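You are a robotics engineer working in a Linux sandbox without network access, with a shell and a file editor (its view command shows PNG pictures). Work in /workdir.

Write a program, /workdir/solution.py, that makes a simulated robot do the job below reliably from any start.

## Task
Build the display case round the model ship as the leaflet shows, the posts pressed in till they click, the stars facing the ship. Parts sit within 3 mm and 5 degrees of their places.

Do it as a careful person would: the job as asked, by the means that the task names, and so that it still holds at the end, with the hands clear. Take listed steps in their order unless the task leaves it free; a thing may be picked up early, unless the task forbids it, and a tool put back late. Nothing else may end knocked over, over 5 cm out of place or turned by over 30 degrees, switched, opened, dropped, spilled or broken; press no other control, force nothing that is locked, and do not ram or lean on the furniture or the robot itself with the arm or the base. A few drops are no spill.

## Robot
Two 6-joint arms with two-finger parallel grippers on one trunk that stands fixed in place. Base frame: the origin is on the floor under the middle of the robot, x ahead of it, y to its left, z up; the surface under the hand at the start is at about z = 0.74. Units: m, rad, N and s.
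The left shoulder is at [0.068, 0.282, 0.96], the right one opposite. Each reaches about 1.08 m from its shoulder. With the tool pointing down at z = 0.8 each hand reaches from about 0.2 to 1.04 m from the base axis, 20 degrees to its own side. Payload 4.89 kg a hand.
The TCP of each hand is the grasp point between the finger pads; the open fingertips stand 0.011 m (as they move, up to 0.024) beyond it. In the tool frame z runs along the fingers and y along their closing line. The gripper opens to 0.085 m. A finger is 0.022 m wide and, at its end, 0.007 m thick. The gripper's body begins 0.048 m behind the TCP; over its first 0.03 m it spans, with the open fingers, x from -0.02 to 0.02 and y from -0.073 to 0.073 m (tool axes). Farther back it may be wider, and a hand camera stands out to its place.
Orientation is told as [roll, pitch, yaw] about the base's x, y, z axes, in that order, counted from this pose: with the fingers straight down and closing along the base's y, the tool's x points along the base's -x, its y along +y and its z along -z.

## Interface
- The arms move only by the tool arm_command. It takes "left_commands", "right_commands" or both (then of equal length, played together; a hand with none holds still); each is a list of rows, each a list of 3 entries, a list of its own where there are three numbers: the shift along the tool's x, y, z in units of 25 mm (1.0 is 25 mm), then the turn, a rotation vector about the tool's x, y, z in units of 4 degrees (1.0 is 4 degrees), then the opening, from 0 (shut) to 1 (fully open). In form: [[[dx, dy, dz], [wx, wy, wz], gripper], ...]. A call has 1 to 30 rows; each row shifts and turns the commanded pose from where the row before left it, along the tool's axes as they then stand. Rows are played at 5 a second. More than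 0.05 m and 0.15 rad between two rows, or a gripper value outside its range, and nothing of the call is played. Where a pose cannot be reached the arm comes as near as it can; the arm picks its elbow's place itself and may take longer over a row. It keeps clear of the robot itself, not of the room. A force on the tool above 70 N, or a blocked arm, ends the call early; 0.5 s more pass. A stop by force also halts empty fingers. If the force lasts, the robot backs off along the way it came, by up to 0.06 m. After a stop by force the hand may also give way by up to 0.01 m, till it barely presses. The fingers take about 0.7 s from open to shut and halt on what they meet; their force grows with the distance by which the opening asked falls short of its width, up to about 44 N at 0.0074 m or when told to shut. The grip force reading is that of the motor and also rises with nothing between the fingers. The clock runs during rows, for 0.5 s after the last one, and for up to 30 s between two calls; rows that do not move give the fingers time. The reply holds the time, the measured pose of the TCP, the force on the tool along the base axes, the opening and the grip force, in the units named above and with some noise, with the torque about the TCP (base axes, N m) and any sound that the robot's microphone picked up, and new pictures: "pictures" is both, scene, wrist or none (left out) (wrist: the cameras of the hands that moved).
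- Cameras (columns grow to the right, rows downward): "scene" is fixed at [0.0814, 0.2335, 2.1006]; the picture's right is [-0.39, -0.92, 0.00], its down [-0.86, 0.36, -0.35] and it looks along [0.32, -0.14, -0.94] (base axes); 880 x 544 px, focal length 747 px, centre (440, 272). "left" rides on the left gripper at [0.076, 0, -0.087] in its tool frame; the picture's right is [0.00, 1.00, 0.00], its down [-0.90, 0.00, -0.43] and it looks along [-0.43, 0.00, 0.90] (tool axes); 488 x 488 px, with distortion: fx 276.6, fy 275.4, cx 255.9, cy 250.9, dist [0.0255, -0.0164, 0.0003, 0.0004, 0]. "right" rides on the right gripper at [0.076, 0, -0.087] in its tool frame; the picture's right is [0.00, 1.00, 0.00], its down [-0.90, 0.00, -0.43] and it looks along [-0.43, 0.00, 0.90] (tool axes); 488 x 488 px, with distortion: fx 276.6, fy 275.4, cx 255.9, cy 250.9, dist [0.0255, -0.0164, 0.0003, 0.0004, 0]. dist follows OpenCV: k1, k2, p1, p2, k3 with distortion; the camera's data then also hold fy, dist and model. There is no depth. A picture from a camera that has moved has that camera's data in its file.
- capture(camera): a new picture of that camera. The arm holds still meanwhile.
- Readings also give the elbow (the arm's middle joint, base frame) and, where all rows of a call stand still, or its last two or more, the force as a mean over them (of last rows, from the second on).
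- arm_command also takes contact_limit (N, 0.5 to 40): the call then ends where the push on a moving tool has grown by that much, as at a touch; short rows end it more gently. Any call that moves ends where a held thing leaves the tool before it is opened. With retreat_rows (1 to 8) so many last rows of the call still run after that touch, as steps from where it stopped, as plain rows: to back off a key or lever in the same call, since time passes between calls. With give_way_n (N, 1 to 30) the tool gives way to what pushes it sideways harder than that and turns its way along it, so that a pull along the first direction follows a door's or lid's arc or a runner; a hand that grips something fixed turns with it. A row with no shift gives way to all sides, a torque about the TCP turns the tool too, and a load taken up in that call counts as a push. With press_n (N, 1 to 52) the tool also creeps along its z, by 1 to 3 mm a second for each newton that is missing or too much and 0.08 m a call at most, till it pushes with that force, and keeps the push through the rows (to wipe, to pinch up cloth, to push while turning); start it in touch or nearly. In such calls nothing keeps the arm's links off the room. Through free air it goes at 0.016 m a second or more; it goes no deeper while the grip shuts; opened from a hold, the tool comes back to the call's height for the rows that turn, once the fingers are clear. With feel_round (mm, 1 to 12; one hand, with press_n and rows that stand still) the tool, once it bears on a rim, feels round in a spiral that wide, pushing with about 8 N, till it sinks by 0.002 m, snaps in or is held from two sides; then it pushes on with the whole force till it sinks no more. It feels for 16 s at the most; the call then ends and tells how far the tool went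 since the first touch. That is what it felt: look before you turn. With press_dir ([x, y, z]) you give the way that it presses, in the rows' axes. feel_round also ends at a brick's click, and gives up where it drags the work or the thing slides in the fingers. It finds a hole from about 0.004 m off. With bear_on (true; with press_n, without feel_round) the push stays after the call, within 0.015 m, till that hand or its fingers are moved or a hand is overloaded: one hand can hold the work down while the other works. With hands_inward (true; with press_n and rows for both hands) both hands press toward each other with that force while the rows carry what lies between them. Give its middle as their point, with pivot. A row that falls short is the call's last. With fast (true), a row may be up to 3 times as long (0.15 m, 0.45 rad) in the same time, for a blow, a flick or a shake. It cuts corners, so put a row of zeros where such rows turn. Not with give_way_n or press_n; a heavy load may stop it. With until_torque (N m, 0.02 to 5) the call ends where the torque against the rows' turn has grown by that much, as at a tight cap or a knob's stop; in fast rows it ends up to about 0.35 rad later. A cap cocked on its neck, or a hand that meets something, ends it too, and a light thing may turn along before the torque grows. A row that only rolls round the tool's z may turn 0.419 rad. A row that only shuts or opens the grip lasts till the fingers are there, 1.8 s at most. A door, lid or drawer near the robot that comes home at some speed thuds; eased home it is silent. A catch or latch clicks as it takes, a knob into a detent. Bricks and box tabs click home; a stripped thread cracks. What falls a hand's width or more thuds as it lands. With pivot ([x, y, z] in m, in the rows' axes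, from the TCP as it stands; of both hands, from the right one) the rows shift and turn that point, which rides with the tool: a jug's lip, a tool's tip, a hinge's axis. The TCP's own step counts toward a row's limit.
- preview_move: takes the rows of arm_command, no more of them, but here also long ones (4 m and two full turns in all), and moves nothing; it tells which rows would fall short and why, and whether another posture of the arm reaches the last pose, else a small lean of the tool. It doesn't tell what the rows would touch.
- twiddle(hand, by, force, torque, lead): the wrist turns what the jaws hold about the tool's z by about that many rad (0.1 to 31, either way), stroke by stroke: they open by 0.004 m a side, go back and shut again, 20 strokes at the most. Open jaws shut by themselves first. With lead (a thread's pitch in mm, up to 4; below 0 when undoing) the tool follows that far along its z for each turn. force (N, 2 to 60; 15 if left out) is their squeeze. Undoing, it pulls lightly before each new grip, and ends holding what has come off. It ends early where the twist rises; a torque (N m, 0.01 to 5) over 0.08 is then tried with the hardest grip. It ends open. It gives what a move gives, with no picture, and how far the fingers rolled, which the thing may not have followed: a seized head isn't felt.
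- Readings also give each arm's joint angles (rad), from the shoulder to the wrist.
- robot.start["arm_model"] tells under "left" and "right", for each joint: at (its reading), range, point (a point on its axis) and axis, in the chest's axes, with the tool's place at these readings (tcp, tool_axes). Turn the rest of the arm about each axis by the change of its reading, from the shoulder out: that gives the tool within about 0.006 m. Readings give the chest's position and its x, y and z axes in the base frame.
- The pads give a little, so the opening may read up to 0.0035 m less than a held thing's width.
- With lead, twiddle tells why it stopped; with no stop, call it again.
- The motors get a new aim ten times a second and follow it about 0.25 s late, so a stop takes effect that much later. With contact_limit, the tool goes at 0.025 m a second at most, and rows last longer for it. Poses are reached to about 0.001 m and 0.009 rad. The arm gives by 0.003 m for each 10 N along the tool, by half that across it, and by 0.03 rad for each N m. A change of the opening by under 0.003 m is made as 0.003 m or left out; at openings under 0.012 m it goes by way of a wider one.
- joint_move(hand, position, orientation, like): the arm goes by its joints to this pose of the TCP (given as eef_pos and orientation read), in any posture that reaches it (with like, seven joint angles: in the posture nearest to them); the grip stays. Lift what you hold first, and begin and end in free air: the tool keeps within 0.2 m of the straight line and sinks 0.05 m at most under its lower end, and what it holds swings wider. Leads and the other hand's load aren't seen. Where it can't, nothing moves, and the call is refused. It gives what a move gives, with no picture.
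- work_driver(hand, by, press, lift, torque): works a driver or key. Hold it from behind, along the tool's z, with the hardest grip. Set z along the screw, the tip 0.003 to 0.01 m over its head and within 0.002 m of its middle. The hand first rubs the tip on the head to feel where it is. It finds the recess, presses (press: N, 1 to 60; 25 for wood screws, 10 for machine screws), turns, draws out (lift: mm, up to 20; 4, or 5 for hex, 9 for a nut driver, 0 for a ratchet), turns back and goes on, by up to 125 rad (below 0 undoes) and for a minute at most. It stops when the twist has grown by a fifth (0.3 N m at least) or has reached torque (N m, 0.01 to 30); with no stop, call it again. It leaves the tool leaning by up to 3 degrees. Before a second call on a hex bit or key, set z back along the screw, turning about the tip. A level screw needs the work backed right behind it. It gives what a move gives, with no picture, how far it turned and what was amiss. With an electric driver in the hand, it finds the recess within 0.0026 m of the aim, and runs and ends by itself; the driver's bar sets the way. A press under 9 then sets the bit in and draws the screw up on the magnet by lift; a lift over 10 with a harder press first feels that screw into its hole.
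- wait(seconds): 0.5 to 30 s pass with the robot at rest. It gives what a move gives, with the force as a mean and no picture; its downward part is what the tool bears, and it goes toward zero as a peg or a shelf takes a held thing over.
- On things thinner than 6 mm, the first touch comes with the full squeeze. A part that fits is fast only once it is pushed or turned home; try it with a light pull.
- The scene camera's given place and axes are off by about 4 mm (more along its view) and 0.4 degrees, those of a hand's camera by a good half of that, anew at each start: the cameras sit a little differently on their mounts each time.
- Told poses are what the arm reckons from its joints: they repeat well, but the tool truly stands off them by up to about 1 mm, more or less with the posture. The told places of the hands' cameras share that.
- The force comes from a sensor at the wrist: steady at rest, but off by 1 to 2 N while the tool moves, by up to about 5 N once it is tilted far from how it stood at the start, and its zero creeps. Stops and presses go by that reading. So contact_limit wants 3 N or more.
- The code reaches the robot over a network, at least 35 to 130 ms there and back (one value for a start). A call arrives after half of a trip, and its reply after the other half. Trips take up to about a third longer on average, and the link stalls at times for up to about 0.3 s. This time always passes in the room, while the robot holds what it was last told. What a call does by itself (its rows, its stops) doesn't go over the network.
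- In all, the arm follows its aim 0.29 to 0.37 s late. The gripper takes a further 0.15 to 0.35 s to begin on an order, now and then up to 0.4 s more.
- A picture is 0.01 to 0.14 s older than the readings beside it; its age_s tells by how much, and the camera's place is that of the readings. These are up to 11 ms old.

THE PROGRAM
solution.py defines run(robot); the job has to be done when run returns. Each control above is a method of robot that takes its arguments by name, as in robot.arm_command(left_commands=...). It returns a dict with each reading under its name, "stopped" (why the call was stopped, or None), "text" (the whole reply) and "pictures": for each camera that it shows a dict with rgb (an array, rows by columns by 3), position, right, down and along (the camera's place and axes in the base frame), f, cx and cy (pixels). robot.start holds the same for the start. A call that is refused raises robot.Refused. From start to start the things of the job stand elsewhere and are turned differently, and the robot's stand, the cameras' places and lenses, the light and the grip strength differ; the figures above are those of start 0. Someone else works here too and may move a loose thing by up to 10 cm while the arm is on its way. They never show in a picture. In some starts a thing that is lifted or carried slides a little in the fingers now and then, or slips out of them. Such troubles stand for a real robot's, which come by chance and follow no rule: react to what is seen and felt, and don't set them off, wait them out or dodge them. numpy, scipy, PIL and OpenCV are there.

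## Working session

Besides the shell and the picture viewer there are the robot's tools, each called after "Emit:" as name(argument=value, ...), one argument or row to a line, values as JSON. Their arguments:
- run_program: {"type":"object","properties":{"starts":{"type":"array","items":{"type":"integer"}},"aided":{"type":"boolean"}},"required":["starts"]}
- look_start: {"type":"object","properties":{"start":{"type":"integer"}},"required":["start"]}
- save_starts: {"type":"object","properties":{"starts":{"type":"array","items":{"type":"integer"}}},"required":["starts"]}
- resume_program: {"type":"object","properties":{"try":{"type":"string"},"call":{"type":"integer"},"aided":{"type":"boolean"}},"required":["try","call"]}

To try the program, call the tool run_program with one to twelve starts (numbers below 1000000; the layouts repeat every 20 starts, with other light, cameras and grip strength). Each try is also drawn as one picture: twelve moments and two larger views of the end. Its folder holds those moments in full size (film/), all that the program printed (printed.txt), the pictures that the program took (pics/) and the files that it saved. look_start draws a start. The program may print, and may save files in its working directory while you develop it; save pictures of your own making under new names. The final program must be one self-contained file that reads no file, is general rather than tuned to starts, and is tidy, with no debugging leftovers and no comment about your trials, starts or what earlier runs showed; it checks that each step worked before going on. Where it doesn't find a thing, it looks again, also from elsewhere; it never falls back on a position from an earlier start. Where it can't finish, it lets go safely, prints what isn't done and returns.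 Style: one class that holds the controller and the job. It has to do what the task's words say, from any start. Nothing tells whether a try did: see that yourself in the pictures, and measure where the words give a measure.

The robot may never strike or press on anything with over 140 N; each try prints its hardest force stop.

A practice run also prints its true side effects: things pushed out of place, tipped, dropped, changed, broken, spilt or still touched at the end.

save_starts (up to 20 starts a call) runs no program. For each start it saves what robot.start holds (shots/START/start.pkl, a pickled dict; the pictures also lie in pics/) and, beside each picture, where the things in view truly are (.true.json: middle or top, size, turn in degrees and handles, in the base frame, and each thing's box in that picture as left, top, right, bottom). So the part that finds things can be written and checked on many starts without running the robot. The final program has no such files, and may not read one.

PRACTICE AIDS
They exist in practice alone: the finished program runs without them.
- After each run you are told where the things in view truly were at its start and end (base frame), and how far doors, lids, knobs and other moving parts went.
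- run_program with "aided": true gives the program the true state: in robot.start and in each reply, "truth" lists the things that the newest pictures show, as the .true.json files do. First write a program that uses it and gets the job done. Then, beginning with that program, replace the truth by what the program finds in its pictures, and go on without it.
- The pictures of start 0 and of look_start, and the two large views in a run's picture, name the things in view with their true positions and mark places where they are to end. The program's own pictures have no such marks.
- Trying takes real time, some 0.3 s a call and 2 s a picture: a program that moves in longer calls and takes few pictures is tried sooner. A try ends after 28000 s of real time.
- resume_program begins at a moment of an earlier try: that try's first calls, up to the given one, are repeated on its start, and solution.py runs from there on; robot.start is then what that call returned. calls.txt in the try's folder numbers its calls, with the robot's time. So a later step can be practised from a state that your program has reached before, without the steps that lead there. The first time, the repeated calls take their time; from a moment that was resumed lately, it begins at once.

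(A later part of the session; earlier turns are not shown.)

```bash
cd /workdir; cat shots/18/pics/000_scene.true.json; echo; cat shots/19/pics/000_scene.true.json; echo; grep -o '"name": "model ship"[^}]*' shots/*/pics/000_scene.true.json
```

```text
{"time_s": 0.0, "things": [{"name": "model ship", "centre": [0.736, 0.381, 0.764], "size": [0.096, 0.08, 0.03], "yaw": -20.0, "tilt": 0, "foot_top_z": [0.749, 0.78], "box": [192, 218, 261, 286]}, {"name": "short clear panel", "centre": [0.703, 0.225, 0.794], "size": [0.104, 0.003, 0.09], "yaw": -90.0, "tilt": 0, "foot_top_z": [0.749, 0.839], "box": [288, 255, 368, 276]}, {"name": "short clear panel", "centre": [0.753, 0.225, 0.794], "size": [0.104, 0.003, 0.09], "yaw": -90.0, "tilt": 0, "foot_top_z": [0.749, 0.839], "box": [291, 220, 371, 244]}, {"name": "long clear panel", "centre": [0.803, 0.225, 0.794], "size": [0.164, 0.003, 0.09], "yaw": -90.0, "tilt": 0, "foot_top_z": [0.749, 0.839], "box": [274, 186, 393, 214]}, {"name": "starry panel", "centre": [0.853, 0.225, 0.794], "size": [0.164, 0.003, 0.09], "yaw": -90.0, "tilt": 0, "foot_top_z": [0.749, 0.839], "box": [277, 153, 395, 183]}, {"name": "clear cover", "centre": [0.828, -0.25, 0.772], "size": [0.196, 0.136, 0.026], "yaw": -90.0, "tilt": 0, "foot_top_z": [0.759, 0.785], "box": [589, 162, 721, 253]}, {"name": "corner post", "centre": [0.678, -0.165, 0.808], "size": [0.016, 0.016, 0.113], "yaw": -90.0, "tilt": 0, "foot_top_z": [0.752, 0.865], "box": [592, 280, 618, 307]}, {"name": "corner post", "centre": [0.678, -0.225, 0.808], "size": [0.016, 0.016, 0.113], "yaw": -90.0, "tilt": 0, "foot_top_z": [0.752, 0.865], "box": [634, 282, 663, 309]}, {"name": "corner post", "centre": [0.678, -0.285, 0.808], "size": [0.016, 0.016, 0.113], "yaw": -90.0, "tilt": 0, "foot_top_z":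 [0.752, 0.865], "box": [675, 285, 708, 311]}, {"name": "corner post", "centre": [0.678, -0.345, 0.808], "size": [0.016, 0.016, 0.113], "yaw": -90.0, "tilt": 0, "foot_top_z": [0.752, 0.865], "box": [717, 287, 754, 313]}, {"name": "black plinth", "centre": [0.773, 0.0, 0.774], "size": [0.204, 0.144, 0.051], "yaw": -90.0, "tilt": 0, "foot_top_z": [0.749, 0.8], "box": [415, 183, 557, 285]}]}
{"time_s": 0.0, "things": [{"name": "model ship", "centre": [0.694, 0.433, 0.763], "size": [0.096, 0.08, 0.03], "yaw": -48.0, "tilt": 7, "foot_top_z": [0.74, 0.786], "box": [332, 234, 378, 253]}, {"name": "short clear panel", "centre": [0.553, 0.225, 0.794], "size": [0.104, 0.003, 0.09], "yaw": -90.0, "tilt": 0, "foot_top_z": [0.749, 0.839], "box": [333, 247, 363, 306]}, {"name": "short clear panel", "centre": [0.603, 0.225, 0.794], "size": [0.104, 0.003, 0.09], "yaw": -90.0, "tilt": 0, "foot_top_z": [0.749, 0.839], "box": [355, 243, 385, 296]}, {"name": "long clear panel", "centre": [0.653, 0.225, 0.794], "size": [0.164, 0.003, 0.09], "yaw": -90.0, "tilt": 0, "foot_top_z": [0.749, 0.839], "box": [368, 232, 414, 298]}, {"name": "starry panel", "centre": [0.703, 0.225, 0.794], "size": [0.164, 0.003, 0.09], "yaw": -90.0, "tilt": 0, "foot_top_z": [0.749, 0.839], "box": [388, 226, 434, 291]}, {"name": "clear cover", "centre": [0.678, -0.25, 0.772], "size": [0.196, 0.136, 0.026], "yaw": -90.0, "tilt": 0, "foot_top_z": [0.759, 0.785], "box": [492, 341, 638, 423]}, {"name": "corner post", "centre": [0.528, -0.165, 0.808], "size": [0.016, 0.016, 0.113], "yaw": -90.0, "tilt": 0, "foot_top_z": [0.752, 0.865], "box": [450, 329, 465, 387]}, {"name": "corner post", "centre": [0.528, -0.225, 0.808], "size": [0.016, 0.016, 0.113], "yaw": -90.0, "tilt": 0, "foot_top_z": [0.752, 0.865], "box": [474, 345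, 490, 405]}, {"name": "corner post", "centre": [0.528, -0.285, 0.808], "size": [0.016, 0.016, 0.113], "yaw": -90.0, "tilt": 0, "foot_top_z": [0.752, 0.865], "box": [499, 363, 517, 425]}, {"name": "corner post", "centre": [0.528, -0.345, 0.808], "size": [0.016, 0.016, 0.113], "yaw": -90.0, "tilt": 0, "foot_top_z": [0.752, 0.865], "box": [526, 382, 546, 446]}, {"name": "black plinth", "centre": [0.623, 0.0, 0.774], "size": [0.204, 0.144, 0.051], "yaw": -90.0, "tilt": 0, "foot_top_z": [0.749, 0.8], "box": [381, 290, 510, 368]}, {"name": "project board", "centre": [0.628, 0.0, 0.756], "size": [0.84, 0.3, 0.033], "yaw": -90.0, "tilt": 0, "foot_top_z": [0.74, 0.773], "box": [273, 241, 687, 498]}, {"name": "leaflet", "centre": [0.883, 0.0, 0.873], "size": [0.42, 0.193, 0.265], "yaw": -90.0, "tilt": 0, "foot_top_z": [0.74, 1.005], "box": [447, 159, 666, 357]}]}
shots/0/pics/000_scene.true.json:"name": "model ship", "centre": [0.506, 0.368, 0.764], "size": [0.096, 0.08, 0.03], "yaw": -177.0, "tilt": 0, "foot_top_z": [0.749, 0.78], "box": [247, 328, 301, 386]
shots/1/pics/000_scene.true.json:"name": "model ship", "centre": [0.663, 0.347, 0.764], "size": [0.096, 0.08, 0.03], "yaw": 82.0, "tilt": 0, "foot_top_z": [0.749, 0.78], "box": [276, 337, 334, 392]
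shots/10/pics/000_scene.true.json:"name": "model ship", "centre": [0.71, 0.365, 0.764], "size": [0.096, 0.08, 0.03], "yaw": 161.0, "tilt": 0, "foot_top_z": [0.749, 0.78], "box": [250, 288, 299, 331]
shots/11/pics/000_scene.true.json:"name": "model ship", "centre": [0.767, 0.493, 0.755], "size": [0.096, 0.08, 0.03], "yaw": -67.0, "tilt": 0, "foot_top_z": [0.74, 0.771], "box": [178, 153, 245, 210]
shots/12/pics/000_scene.true.json:"name": "model ship", "centre": [0.97, 0.466, 0.755], "size": [0.096, 0.08, 0.03], "yaw": -4.0, "tilt": 0, "foot_top_z": [0.74, 0.771], "box": [165, 174, 219, 230]
shots/13/pics/000_scene.true.json:"name": "model ship", "centre": [0.681, 0.351, 0.764], "size": [0.096, 0.08, 0.03], "yaw": -119.0, "tilt": 0, "foot_top_z": [0.749, 0.78], "box": [337, 133, 380, 183]
shots/14/pics/000_scene.true.json:"name": "model ship", "centre": [0.444, 0.24, 0.761], "size": [0.096, 0.08, 0.03], "yaw": 119.0, "tilt": 8, "foot_top_z": [0.74, 0.781], "box": [279, 285, 340, 343]
shots/15/pics/000_scene.true.json:"name": "model ship", "centre": [0.666, 0.428, 0.763], "size": [0.096, 0.08, 0.03], "yaw": -77.0, "tilt": 8, "foot_top_z": [0.74, 0.786], "box": [317, 100, 373, 146]
shots/16/pics/000_scene.true.json:"name": "model ship", "centre": [0.745, 0.395, 0.764], "size": [0.096, 0.08, 0.03], "yaw": -171.0, "tilt": 0, "foot_top_z": [0.749, 0.78], "box": [161, 317, 233, 387]
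shots/17/pics/000_scene.true.json:"name": "model ship", "centre": [0.595, 0.454, 0.76], "size": [0.096, 0.08, 0.03], "yaw": -175.0, "tilt": 7, "foot_top_z": [0.74, 0.781], "box": [268, 119, 321, 175]
shots/18/pics/000_scene.true.json:"name": "model ship", "centre": [0.736, 0.381, 0.764], "size": [0.096, 0.08, 0.03], "yaw": -20.0, "tilt": 0, "foot_top_z": [0.749, 0.78], "box": [192, 218, 261, 286]
shots/19/pics/000_scene.true.json:"name": "model ship", "centre": [0.694, 0.433, 0.763], "size": [0.096, 0.08, 0.03], "yaw": -48.0, "tilt": 7, "foot_top_z": [0.74, 0.786], "box": [332, 234, 378, 253]
shots/2/pics/000_scene.true.json:"name": "model ship", "centre": [0.513, 0.022, 0.755], "size": [0.096, 0.08, 0.03], "yaw": 159.0, "tilt": 0, "foot_top_z": [0.74, 0.771], "box": [429, 303, 484, 365]
shots/3/pics/000_scene.true.json:"name": "model ship", "centre": [0.631, 0.439, 0.761], "size": [0.096, 0.08, 0.03], "yaw": 156.0, "tilt": 9, "foot_top_z": [0.738, 0.785], "box": [233, 255, 279, 279]
shots/4/pics/000_scene.true.json:"name": "model ship", "centre": [0.824, 0.42, 0.764], "size": [0.096, 0.08, 0.03], "yaw": 102.0, "tilt": 0, "foot_top_z": [0.749, 0.78], "box": [162, 298, 218, 360]
shots/5/pics/000_scene.true.json:"name": "model ship", "centre": [0.896, 0.464, 0.755], "size": [0.096, 0.08, 0.03], "yaw": 56.0, "tilt": 0, "foot_top_z": [0.74, 0.771], "box": [183, 136, 244, 190]
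shots/6/pics/000_scene.true.json:"name": "model ship", "centre": [0.628, 0.311, 0.764], "size": [0.096, 0.08, 0.03], "yaw": 152.0, "tilt": 0, "foot_top_z": [0.749, 0.78], "box": [269, 308, 321, 366]
shots/7/pics/000_scene.true.json:"name": "model ship", "centre": [0.622, 0.092, 0.764], "size": [0.096, 0.08, 0.03], "yaw": -134.0, "tilt": 0, "foot_top_z": [0.749, 0.78], "box": [319, 282, 387, 351]
shots/8/pics/000_scene.true.json:"name": "model ship", "centre": [0.683, 0.43, 0.764], "size": [0.096, 0.08, 0.03], "yaw": 69.0, "tilt": 0, "foot_top_z": [0.749, 0.78]
shots/9/pics/000_scene.true.json:"name": "model ship", "centre": [0.698, 0.379, 0.764], "size": [0.096, 0.08, 0.03], "yaw": -13.0, "tilt": 0, "foot_top_z": [0.749, 0.78], "box": [305, 149, 363, 197]
```

View /workdir/pics/sc3.png

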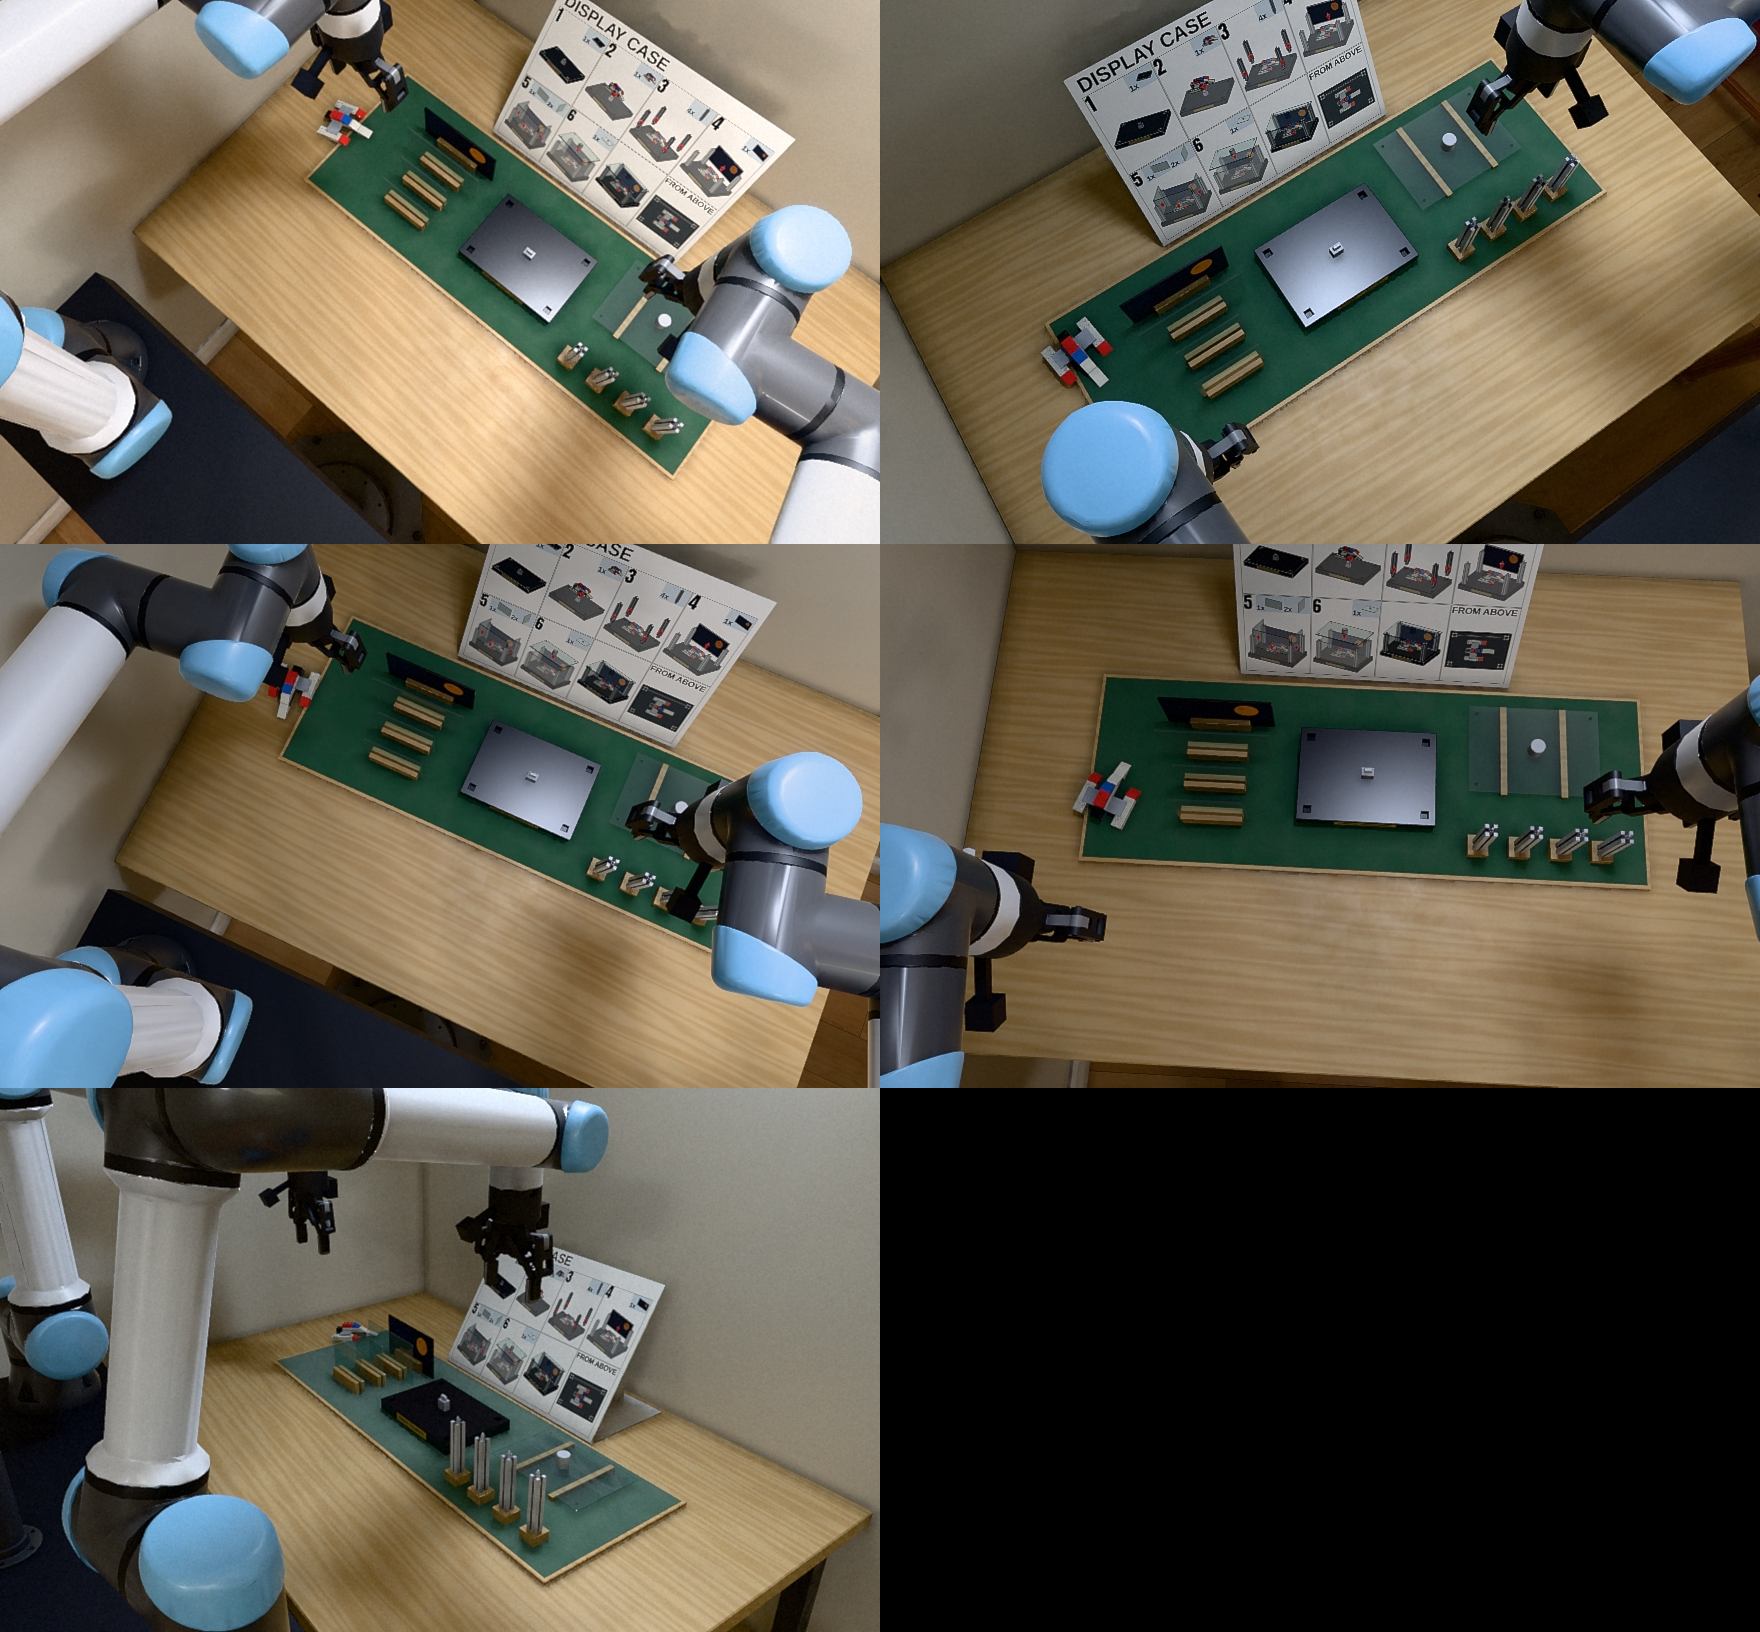

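```bash
mkdir -p /workdir/dev && cd /workdir && cat > dev/base.py <<'EOF'
import numpy as np, cv2, pickle
from scipy.spatial.transform import Rotation as Rot
R0=np.diag([-1.,1.,-1.])
def ori(roll=0,pitch=0,yaw=0):
    return Rot.from_euler('xyz',np.radians([roll,pitch,yaw])).as_matrix()@R0
class Ctl:
    def __init__(s,robot):
        s.r=robot; s.last=robot.start
        s.cmd={h:s.pose(h) for h in ('left','right')}
        s.g={h:min(1.0,s.last[h+'_grip_width']/0.085) for h in ('left','right')}
        s.n=0
    def pose(s,h):
        return np.array(s.last[h+'_eef_pos']),Rot.from_euler('xyz',s.last[h+'_orientation']).as_matrix()@R0
    def rows(s,h,p,R,step=0.04,turn=0.12,g=None,start=None):
        p0,Ra=start or s.cmd[h]
        rv=Rot.from_matrix(Ra.T@R).as_rotvec()
        n=int(max(1,np.ceil(np.linalg.norm(p-p0)/step),np.ceil(np.linalg.norm(rv)/turn)))
        out=[];Rc=Ra
        for i in range(n):
            out.append([list(map(float,Rc.T@(p-p0)/n/0.025)),list(map(float,np.degrees(rv/n)/4)),float(s.g[h] if g is None else g)])
            Rc=Rc@Rot.from_rotvec(rv/n).as_matrix()
        return out
    def go(s,h,p,R=None,step=0.04,turn=0.12,g=None,hold=0,**kw):
        p=np.array(p,float); R=s.cmd[h][1] if R is None else R
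        if g is not None: s.g[h]=g
        rows=s.rows(h,p,R,step,turn)+[[[0,0,0],[0,0,0],s.g[h]]]*hold
        for i in range(0,len(rows),30):
            s.last=s.r.arm_command(**{h+'_commands':rows[i:i+30]},**kw)
            if s.last['stopped']: break
        s.cmd[h]=(p,R)
        if s.last['stopped']:
            print('STOP',s.last['stopped']); s.cmd[h]=s.pose(h)
        pm,Rm=s.pose(h)
        print(h,'t',s.last['t'],'to',np.round(p,4),'err mm',np.round((pm-p)*1000,1),'deg',np.round(np.degrees(Rot.from_matrix(Rm@R.T).as_rotvec()),2),'F',s.last[h+'_wrist_force'],'w',s.last[h+'_grip_width'],s.last[h+'_gripper_force'])
        return s.last
    def snap(s,cam,name):
        r=s.r.capture(camera=cam)
        pic=r['pictures'][cam]
        cv2.imwrite(name+'.png',pic['rgb'][...,::-1])
        d=dict(pic); d['read']={k:v for k,v in r.items() if k!='pictures'}; d['last']={k:v for k,v in s.last.items() if k!='pictures'}
        pickle.dump(d,open(name+'.pkl','wb'))
        return pic
EOF
cat > dev/e1.py <<'EOF'
def run(robot):
    c=Ctl(robot)
    print([k for k in robot.start])
    c.go('right',[0.5,-0.35,1.05])
    R=ori(0,-40,0)
    def camat(h,pc,R):
        return np.array(pc)-R@np.array([0.076,0,-0.087])
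    c.go('left',camat('left',[0.58,0.0,1.08],R),R); print(c.last['text']); c.snap('left','leaf_all')
    for i,y in enumerate([0.15,0.05,-0.05,-0.15]):
        c.go('left',camat('left',[0.69,y,0.99],R),R); c.snap('left',f'leaf_t{i}')
    R=ori(0,-25,0)
    for i,y in enumerate([-0.15,-0.05,0.05,0.15]):
        c.go('left',camat('left',[0.66,y,0.98],R),R); c.snap('left',f'leaf_b{i}')
    R=ori(0,0,0)
    c.go('left',[0.62,0,0.95],R)
    c.go('left',[0.62,0,0.84],R); c.snap('left','plinth')
    c.go('left',[0.62,0,0.95],R)
    c.go('left',[0.51,0.368,0.95],R)
    c.go('left',[0.53,0.368,0.81],R); c.snap('left','ship')
    c.go('left',[0.53,0.368,0.9],R)
    c.go('left',[0.56,0.225,0.88],R); c.snap('left','panels')
    c.go('left',[0.5,0.35,1.05],R)
    c.go('right',[0.54,-0.225,0.89],R); c.snap('right','posts')
    c.go('right',[0.70,-0.25,0.89],R)
    c.go('right',[0.70,-0.25,0.85],R); c.snap('right','cover')
EOF
cat dev/base.py dev/e1.py > solution.py
```

```text
(no output)
```

Emit:
run_program(
  starts=[0],
  aided=true,
)

```text
start 0: the program ran to its end; ended at 41 s after 35 calls; force stops 0; side effects: none; picture: runs/003_start0/film.png
truly, at the start (base frame, m): model ship middle [0.506, 0.368, 0.764], turned -177.0 degrees; short clear panel middle [0.553, 0.225, 0.794], turned -90.0 degrees; short clear panel middle [0.603, 0.225, 0.794], turned -90.0 degrees; long clear panel middle [0.653, 0.225, 0.794], turned -90.0 degrees; starry panel middle [0.703, 0.225, 0.794], turned -90.0 degrees; clear cover middle [0.678, -0.25, 0.772], turned -90.0 degrees; corner post middle [0.528, -0.165, 0.808], turned -90.0 degrees; corner post middle [0.528, -0.225, 0.808], turned -90.0 degrees; corner post middle [0.528, -0.285, 0.808],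 turned -90.0 degrees; corner post middle [0.528, -0.345, 0.808], turned -90.0 degrees; black plinth middle [0.623, 0.0, 0.774], turned -90.0 degrees; project board middle [0.628, 0.0, 0.756], turned -90.0 degrees; leaflet middle [0.883, 0.0, 0.873], turned -90.0 degrees
truly, at the end (base frame, m): model ship middle [0.506, 0.368, 0.764], turned -177.0 degrees; short clear panel middle [0.553, 0.225, 0.794], turned -90.0 degrees; short clear panel middle [0.603, 0.225, 0.794], turned -90.0 degrees; long clear panel middle [0.653, 0.225, 0.794], turned -90.0 degrees; starry panel middle [0.703, 0.225, 0.794], turned -90.0 degrees; clear cover middle [0.678, -0.25, 0.772], turned -90.0 degrees; corner post middle [0.528, -0.165, 0.808], turned -90.0 degrees; corner post middle [0.528, -0.225, 0.808], turned -90.0 degrees; corner post middle [0.528, -0.285, 0.808], turned -90.0 degrees; corner post middle [0.528, -0.345, 0.808], turned -90.0 degrees; black plinth middle [0.623, 0.0, 0.774], turned -90.0 degrees; project board middle [0.628, 0.0, 0.756], turned -90.0 degrees; leaflet middle [0.883, 0.0, 0.873], turned -90.0 degrees
_gripper_force: 0.1
right_joint angles: [-0.148, -0.133, 0.0, 1.932, 1.796, 1.571, -0.147]
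right_elbow: [0.0051, -0.4049, 1.381]
left joints allow a turn about the tool's z of: [3.316, -2.618]
chest position: [-0.0, -0.0001, 0.96]
chest axes: [[1.0, 0.0, 0.0], [0.0, 1.0, 0.0], [0.0, 0.0, 1.0]]
left t 8.4 to [0.8041 0.15   0.9722] err mm [-0.2 -1.3  0.6] deg [ 0.    0.01 -0.11] F [-0.1, -2.1, 1.4] w 0.0853 0.1
left t 10.7 to [0.8041 0.05   0.9722] err mm [0.4 0.1 0.8] deg [0.   0.12 0.  ] F [-0.5, -2.6, 0.6] w 0.0853 0.1
left t 12.1 to [ 0.8041 -0.05    0.9722] err mm [ 0.3  0.7 -0.3] deg [0.09 0.12 0.07] F [0.0, -2.8, 0.9] w 0.0853 0.1
left t 13.4 to [ 0.8041 -0.15    0.9722] err mm [-0.3  0.3  0.5] deg [ 0.09  0.12 -0.04] F [0.0, -2.3, 0.6] w 0.0853 0.0
left t 15.0 to [ 0.7656 -0.15    0.9333] err mm [-0.1  0.5  0. ] deg [ 0.1  -0.21 -0.07] F [-0.3, -1.3, 0.9] w 0.0853 0.1
left t 17.2 to [ 0.7656 -0.05    0.9333] err mm [-0.2 -0.4  0.6] deg [ 0.1  -0.21 -0.07] F [-0.1, -1.7, 0.6] w 0.0853 0.1
left t 18.8 to [0.7656 0.05   0.9333] err mm [ 0.2 -0.8  0.1] deg [ 0.   -0.21  0.  ] F [-0.6, -2.5, 1.6] w 0.0853 0.1
left t 20.1 to [0.7656 0.15   0.9333] err mm [ 0.4 -0.6  0.2] deg [ 0.   -0.32  0.  ] F [-0.5, -1.6, 1.0] w 0.0853 0.1
left t 22.1 to [0.62 0.   0.95] err mm [ 0.  -0.8  0.2] deg [-0.23 -0.11 -0.  ] F [0.4, -0.1, 0.1] w 0.0853 0.2
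left t 23.4 to [0.62 0.   0.84] err mm [ 0.1 -1.1  0.3] deg [-0.23  0.    0.  ] F [1.2, -0.2, 0.6] w 0.0853 0.1
left t 24.8 to [0.62 0.   0.95] err mm [-0.5 -0.9 -0.6] deg [-0.29  0.    0.  ] F [-0.3, -0.2, 0.1] w 0.0853 0.0
left t 27.5 to [0.51  0.368 0.95 ] err mm [ 0.1 -0.7 -0.4] deg [-0.11  0.    0.  ] F [-0.6, -0.7, 0.9] w 0.0853 0.0
left t 29.0 to [0.53  0.368 0.81 ] err mm [ 0.2 -1.1 -0.2] deg [ 0.11  0.11 -0.  ] F [-0.1, -0.4, 0.1] w 0.0853 0.1
left t 30.4 to [0.53  0.368 0.9  ] err mm [ 0.1 -1.  -0.3] deg [0.11 0.   0.  ] F [-0.1, 0.0, 0.1] w 0.0853 0.1
left t 32.8 to [0.56  0.225 0.88 ] err mm [0.  1.2 0.2] deg [0.11 0.   0.  ] F [0.0, -0.1, 0.5] w 0.0853 0.1
left t 35.7 to [0.5  0.35 1.05] err mm [ 0.7 -1.1  0. ] deg [ 0.11  0.11 -0.  ] F [0.1, -0.2, 1.0] w 0.0853 0.0
right t 37.6 to [ 0.54  -0.225  0.89 ] err mm [ 0.   0.  -0.1] deg [-0.11  0.29 -0.11] F [-0.2, 0.3, 0.2] w 0.0853 0.1
right t 39.4 to [ 0.7  -0.25  0.89] err mm [ 0.6 -0.5  0.6] deg [ 0.11  0.29 -0.  ] F [-0.2, 0.3, -0.2] w 0.0853 0.0
right t 40.5 to [ 0.7  -0.25  0.85] err mm [ 0.1 -0.4  0.1] deg [ 0.    0.17 -0.11] F [0.2, 0.4, 0.1] w 0.0853 0.1
```

```bash
cd /workdir/runs/003_start0; ls . *; head -50 printed.txt; cat calls.txt | head; python3 -c "
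import cv2,numpy as np
ims=[cv2.imread(f'leaf_t{i}.png')[::-1,::-1] for i in range(4)]+[cv2.imread(f'leaf_b{i}.png')[::-1,::-1] for i in range(3,-1,-1)]
cv2.imwrite('/workdir/pics/leaf.png',np.vstack([np.hstack(ims[:4]),np.hstack(ims[4:])]))
cv2.imwrite('/workdir/pics/leaf_all.png',cv2.resize(cv2.imread('leaf_all.png')[::-1,::-1],None,fx=2.5,fy=2.5,interpolation=cv2.INTER_CUBIC))
"
```

```text
calls.txt
cover.pkl
cover.png
film.png
leaf_all.pkl
leaf_all.png
leaf_b0.pkl
leaf_b0.png
leaf_b1.pkl
leaf_b1.png
leaf_b2.pkl
leaf_b2.png
leaf_b3.pkl
leaf_b3.png
leaf_t0.pkl
leaf_t0.png
leaf_t1.pkl
leaf_t1.png
leaf_t2.pkl
leaf_t2.png
leaf_t3.pkl
leaf_t3.png
panels.pkl
panels.png
plinth.pkl
plinth.png
posts.pkl
posts.png
printed.txt
ship.pkl
ship.png
solution.py

.:
calls.txt
cover.pkl
cover.png
film
film.png
leaf_all.pkl
leaf_all.png
leaf_b0.pkl
leaf_b0.png
leaf_b1.pkl
leaf_b1.png
leaf_b2.pkl
leaf_b2.png
leaf_b3.pkl
leaf_b3.png
leaf_t0.pkl
leaf_t0.png
leaf_t1.pkl
leaf_t1.png
leaf_t2.pkl
leaf_t2.png
leaf_t3.pkl
leaf_t3.png
panels.pkl
panels.png
pics
plinth.pkl
plinth.png
posts.pkl
posts.png
printed.txt
ship.pkl
ship.png
solution.py

film:
00_0s.png
01_6s.png
02_6s.png
03_11s.png
04_17s.png
05_17s.png
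06_23s.png
07_23s.png
08_29s.png
09_36s.png
10_36s.png
11_41s.png

pics:
000_left.json
000_left.png
000_right.json
000_right.png
000_scene.json
000_scene.png
004_left.json
004_left.png
006_left.json
006_left.png
009_left.json
009_left.png
011_left.json
011_left.png
013_left.json
013_left.png
015_left.json
015_left.png
018_left.json
018_left.png
020_left.json
020_left.png
022_left.json
022_left.png
026_left.json
026_left.png
031_left.json
031_left.png
034_left.json
034_left.png
038_right.json
038_right.png
041_right.json
041_right.png
['stopped', 'text', 't', 'left_eef_pos', 'left_orientation', 'left_wrist_force', 'left_wrist_torque', 'left_grip_width', 'left_gripper_force', 'left_joint angles', 'left_elbow', 'right_eef_pos', 'right_orientation', 'right_wrist_force', 'right_wrist_torque', 'right_grip_width', 'right_gripper_force', 'right_joint angles', 'right_elbow', 'chest position', 'chest axes', 'truth', 'pictures', 'arm_model']
right t 2.1 to [ 0.5  -0.35  1.05] err mm [-0.9 -0.2  0.6] deg [ 0.17 -0.06 -0.  ] F [-0.1, 0.4, -0.4] w 0.0853 0.0
left t 5.5 to [0.6941 0.     1.0622] err mm [-0.1  0.2  0.7] deg [0.   0.12 0.  ] F [0.1, -2.5, 0.8] w 0.0853 0.1
t: 5.5
left_eef_pos: [0.694, 0.0002, 1.0629]
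left_orientation: [0.0, -0.696, 0.0]
left_wrist_force: [0.1, -2.5, 0.8]
left_wrist_torque: [0.29, 0.07, 0.24]
left_grip_width: 0.0853
left_gripper_force: 0.1
left_joint angles: [0.508, 0.442, 0.0, 1.536, 2.609, 1.888, 0.403]
left_elbow: [0.215, 0.326, 1.344]
right_eef_pos: [0.4999, -0.3496, 1.0504]
right_orientation: [0.002, 0.002, -0.002]
right_wrist_force: [0.0, 0.5, 0.0]
right_wrist_torque: [-0.08, -0.01, 0.0]
right_grip_width: 0.0853
right_gripper_force: 0.1
right_joint angles: [-0.148, -0.133, 0.0, 1.932, 1.796, 1.571, -0.147]
right_elbow: [0.0051, -0.4049, 1.381]
left joints allow a turn about the tool's z of: [3.316, -2.618]
chest position: [-0.0, -0.0001, 0.96]
chest axes: [[1.0, 0.0, 0.0], [0.0, 1.0, 0.0], [0.0, 0.0, 1.0]]
left t 8.4 to [0.8041 0.15   0.9722] err mm [-0.2 -1.3  0.6] deg [ 0.    0.01 -0.11] F [-0.1, -2.1, 1.4] w 0.0853 0.1
left t 10.7 to [0.8041 0.05   0.9722] err mm [0.4 0.1 0.8] deg [0.   0.12 0.  ] F [-0.5, -2.6, 0.6] w 0.0853 0.1
left t 12.1 to [ 0.8041 -0.05    0.9722] err mm [ 0.3  0.7 -0.3] deg [0.09 0.12 0.07] F [0.0, -2.8, 0.9] w 0.0853 0.1
left t 13.4 to [ 0.8041 -0.15    0.9722] err mm [-0.3  0.3  0.5] deg [ 0.09  0.12 -0.04] F [0.0, -2.3, 0.6] w 0.0853 0.0
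left t 15.0 to [ 0.7656 -0.15    0.9333] err mm [-0.1  0.5  0. ] deg [ 0.1  -0.21 -0.07] F [-0.3, -1.3, 0.9] w 0.0853 0.1
left t 17.2 to [ 0.7656 -0.05    0.9333] err mm [-0.2 -0.4  0.6] deg [ 0.1  -0.21 -0.07] F [-0.1, -1.7, 0.6] w 0.0853 0.1
left t 18.8 to [0.7656 0.05   0.9333] err mm [ 0.2 -0.8  0.1] deg [ 0.   -0.21  0.  ] F [-0.6, -2.5, 1.6] w 0.0853 0.1
left t 20.1 to [0.7656 0.15   0.9333] err mm [ 0.4 -0.6  0.2] deg [ 0.   -0.32  0.  ] F [-0.5, -1.6, 1.0] w 0.0853 0.1
left t 22.1 to [0.62 0.   0.95] err mm [ 0.  -0.8  0.2] deg [-0.23 -0.11 -0.  ] F [0.4, -0.1, 0.1] w 0.0853 0.2
left t 23.4 to [0.62 0.   0.84] err mm [ 0.1 -1.1  0.3] deg [-0.23  0.    0.  ] F [1.2, -0.2, 0.6] w 0.0853 0.1
left t 24.8 to [0.62 0.   0.95] err mm [-0.5 -0.9 -0.6] deg [-0.29  0.    0.  ] F [-0.3, -0.2, 0.1] w 0.0853 0.0
left t 27.5 to [0.51  0.368 0.95 ] err mm [ 0.1 -0.7 -0.4] deg [-0.11  0.    0.  ] F [-0.6, -0.7, 0.9] w 0.0853 0.0
left t 29.0 to [0.53  0.368 0.81 ] err mm [ 0.2 -1.1 -0.2] deg [ 0.11  0.11 -0.  ] F [-0.1, -0.4, 0.1] w 0.0853 0.1
left t 30.4 to [0.53  0.368 0.9  ] err mm [ 0.1 -1.  -0.3] deg [0.11 0.   0.  ] F [-0.1, 0.0, 0.1] w 0.0853 0.1
left t 32.8 to [0.56  0.225 0.88 ] err mm [0.  1.2 0.2] deg [0.11 0.   0.  ] F [0.0, -0.1, 0.5] w 0.0853 0.1
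left t 35.7 to [0.5  0.35 1.05] err mm [ 0.7 -1.1  0. ] deg [ 0.11  0.11 -0.  ] F [0.1, -0.2, 1.0] w 0.0853 0.0
right t 37.6 to [ 0.54  -0.225  0.89 ] err mm [ 0.   0.  -0.1] deg [-0.11  0.29 -0.11] F [-0.2, 0.3, 0.2] w 0.0853 0.1
right t 39.4 to [ 0.7  -0.25  0.89] err mm [ 0.6 -0.5  0.6] deg [ 0.11  0.29 -0.  ] F [-0.2, 0.3, -0.2] w 0.0853 0.0
right t 40.5 to [ 0.7  -0.25  0.85] err mm [ 0.1 -0.4  0.1] deg [ 0.    0.17 -0.11] F [0.2, 0.4, 0.1] w 0.0853 0.1
1 2.1 s arm_command
2 5.5 s arm_command
3 5.6 s capture
4 8.4 s arm_command
5 8.4 s capture
6 10.7 s arm_command
7 10.7 s capture
8 12.1 s arm_command
9 12.1 s capture
10 13.4 s arm_command
```

View /workdir/pics/leaf.png

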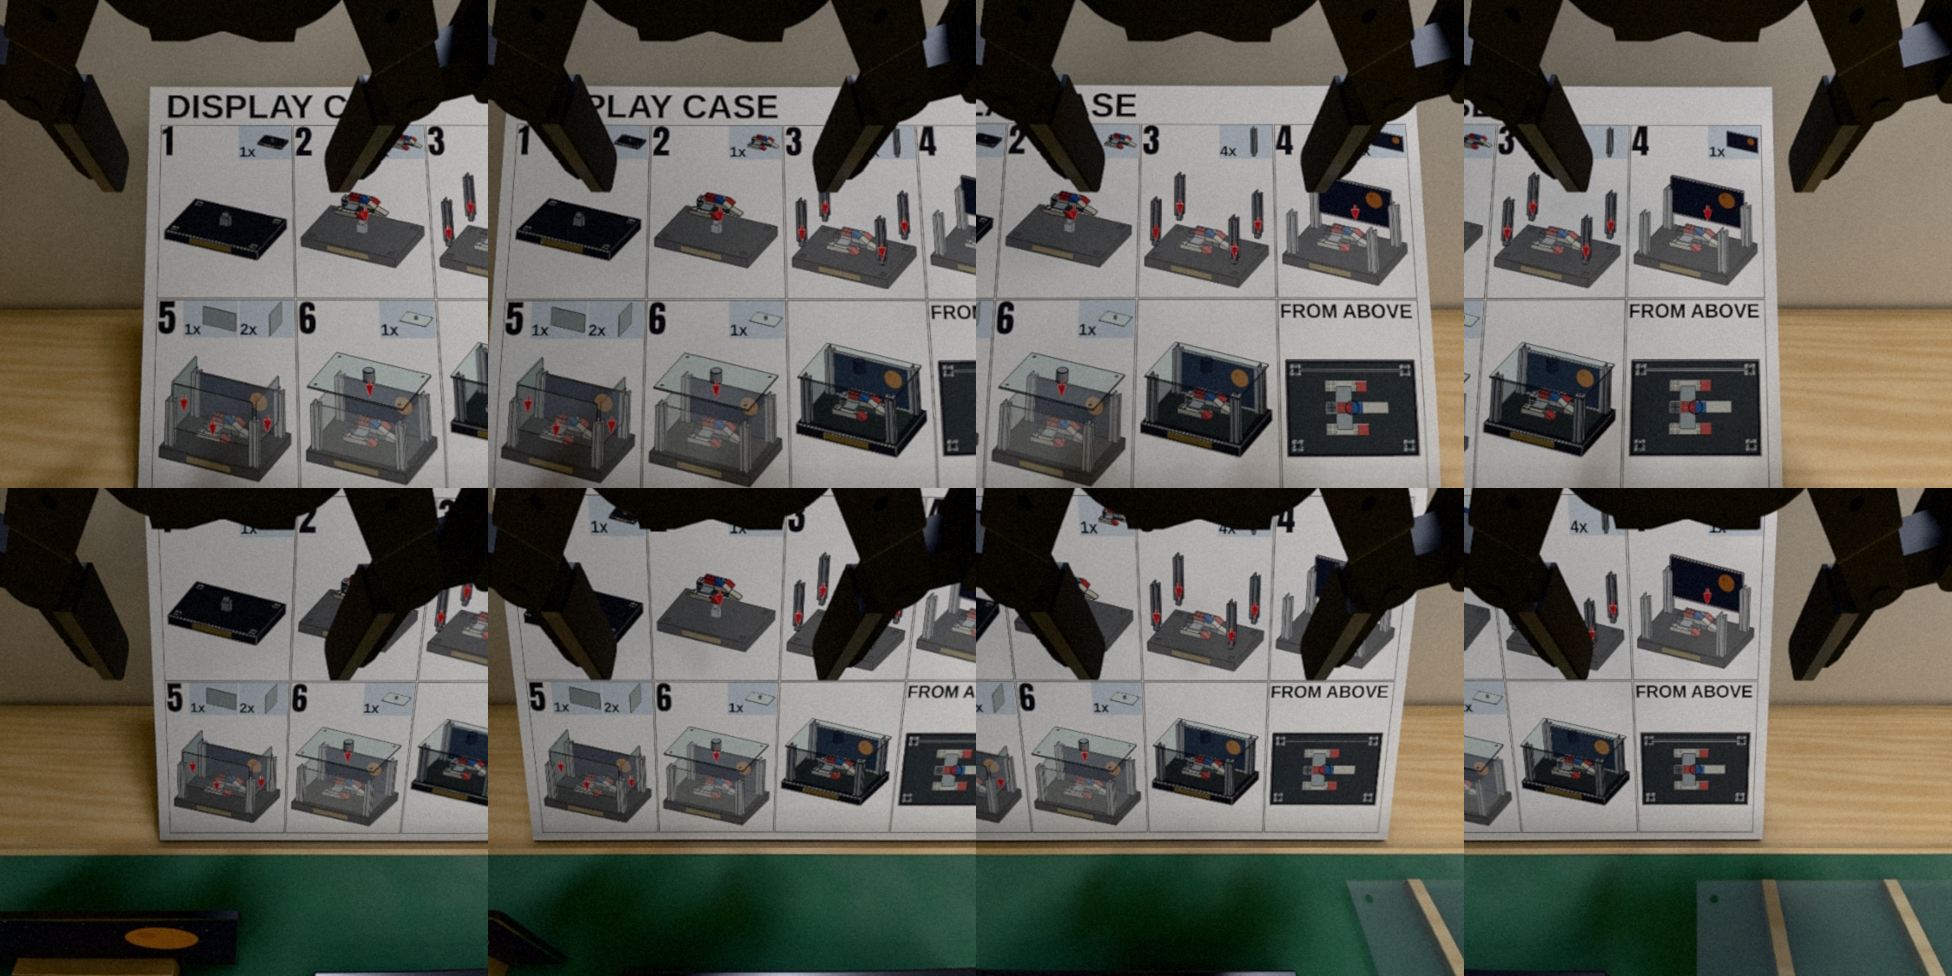

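```bash
cd /workdir/runs/003_start0; python3 -c "
import cv2,numpy as np
def L(n,g=1.0): 
    im=cv2.imread(n+'.png')[::-1,::-1].astype(np.float32)/255
    return (im**g*255).astype(np.uint8)
def z(im,f): return cv2.resize(im,None,fx=f,fy=f,interpolation=cv2.INTER_CUBIC)
a=L('leaf_t2',0.7); b=L('leaf_t1',0.7)
cv2.imwrite('/workdir/pics/a.png',np.vstack([z(a[120:480,140:470],3)[:, :990]]))
cv2.imwrite('/workdir/pics/b.png',np.vstack([z(b[120:488,0:330],3)[:, :990]]))
cv2.imwrite('/workdir/pics/c.png',np.vstack([np.hstack([z(L('plinth',0.6),2),z(L('ship',0.7),2)]),np.hstack([z(L('posts',0.7),2),z(L('panels',0.7),2)])]))
"
```

```text
(no output)
```

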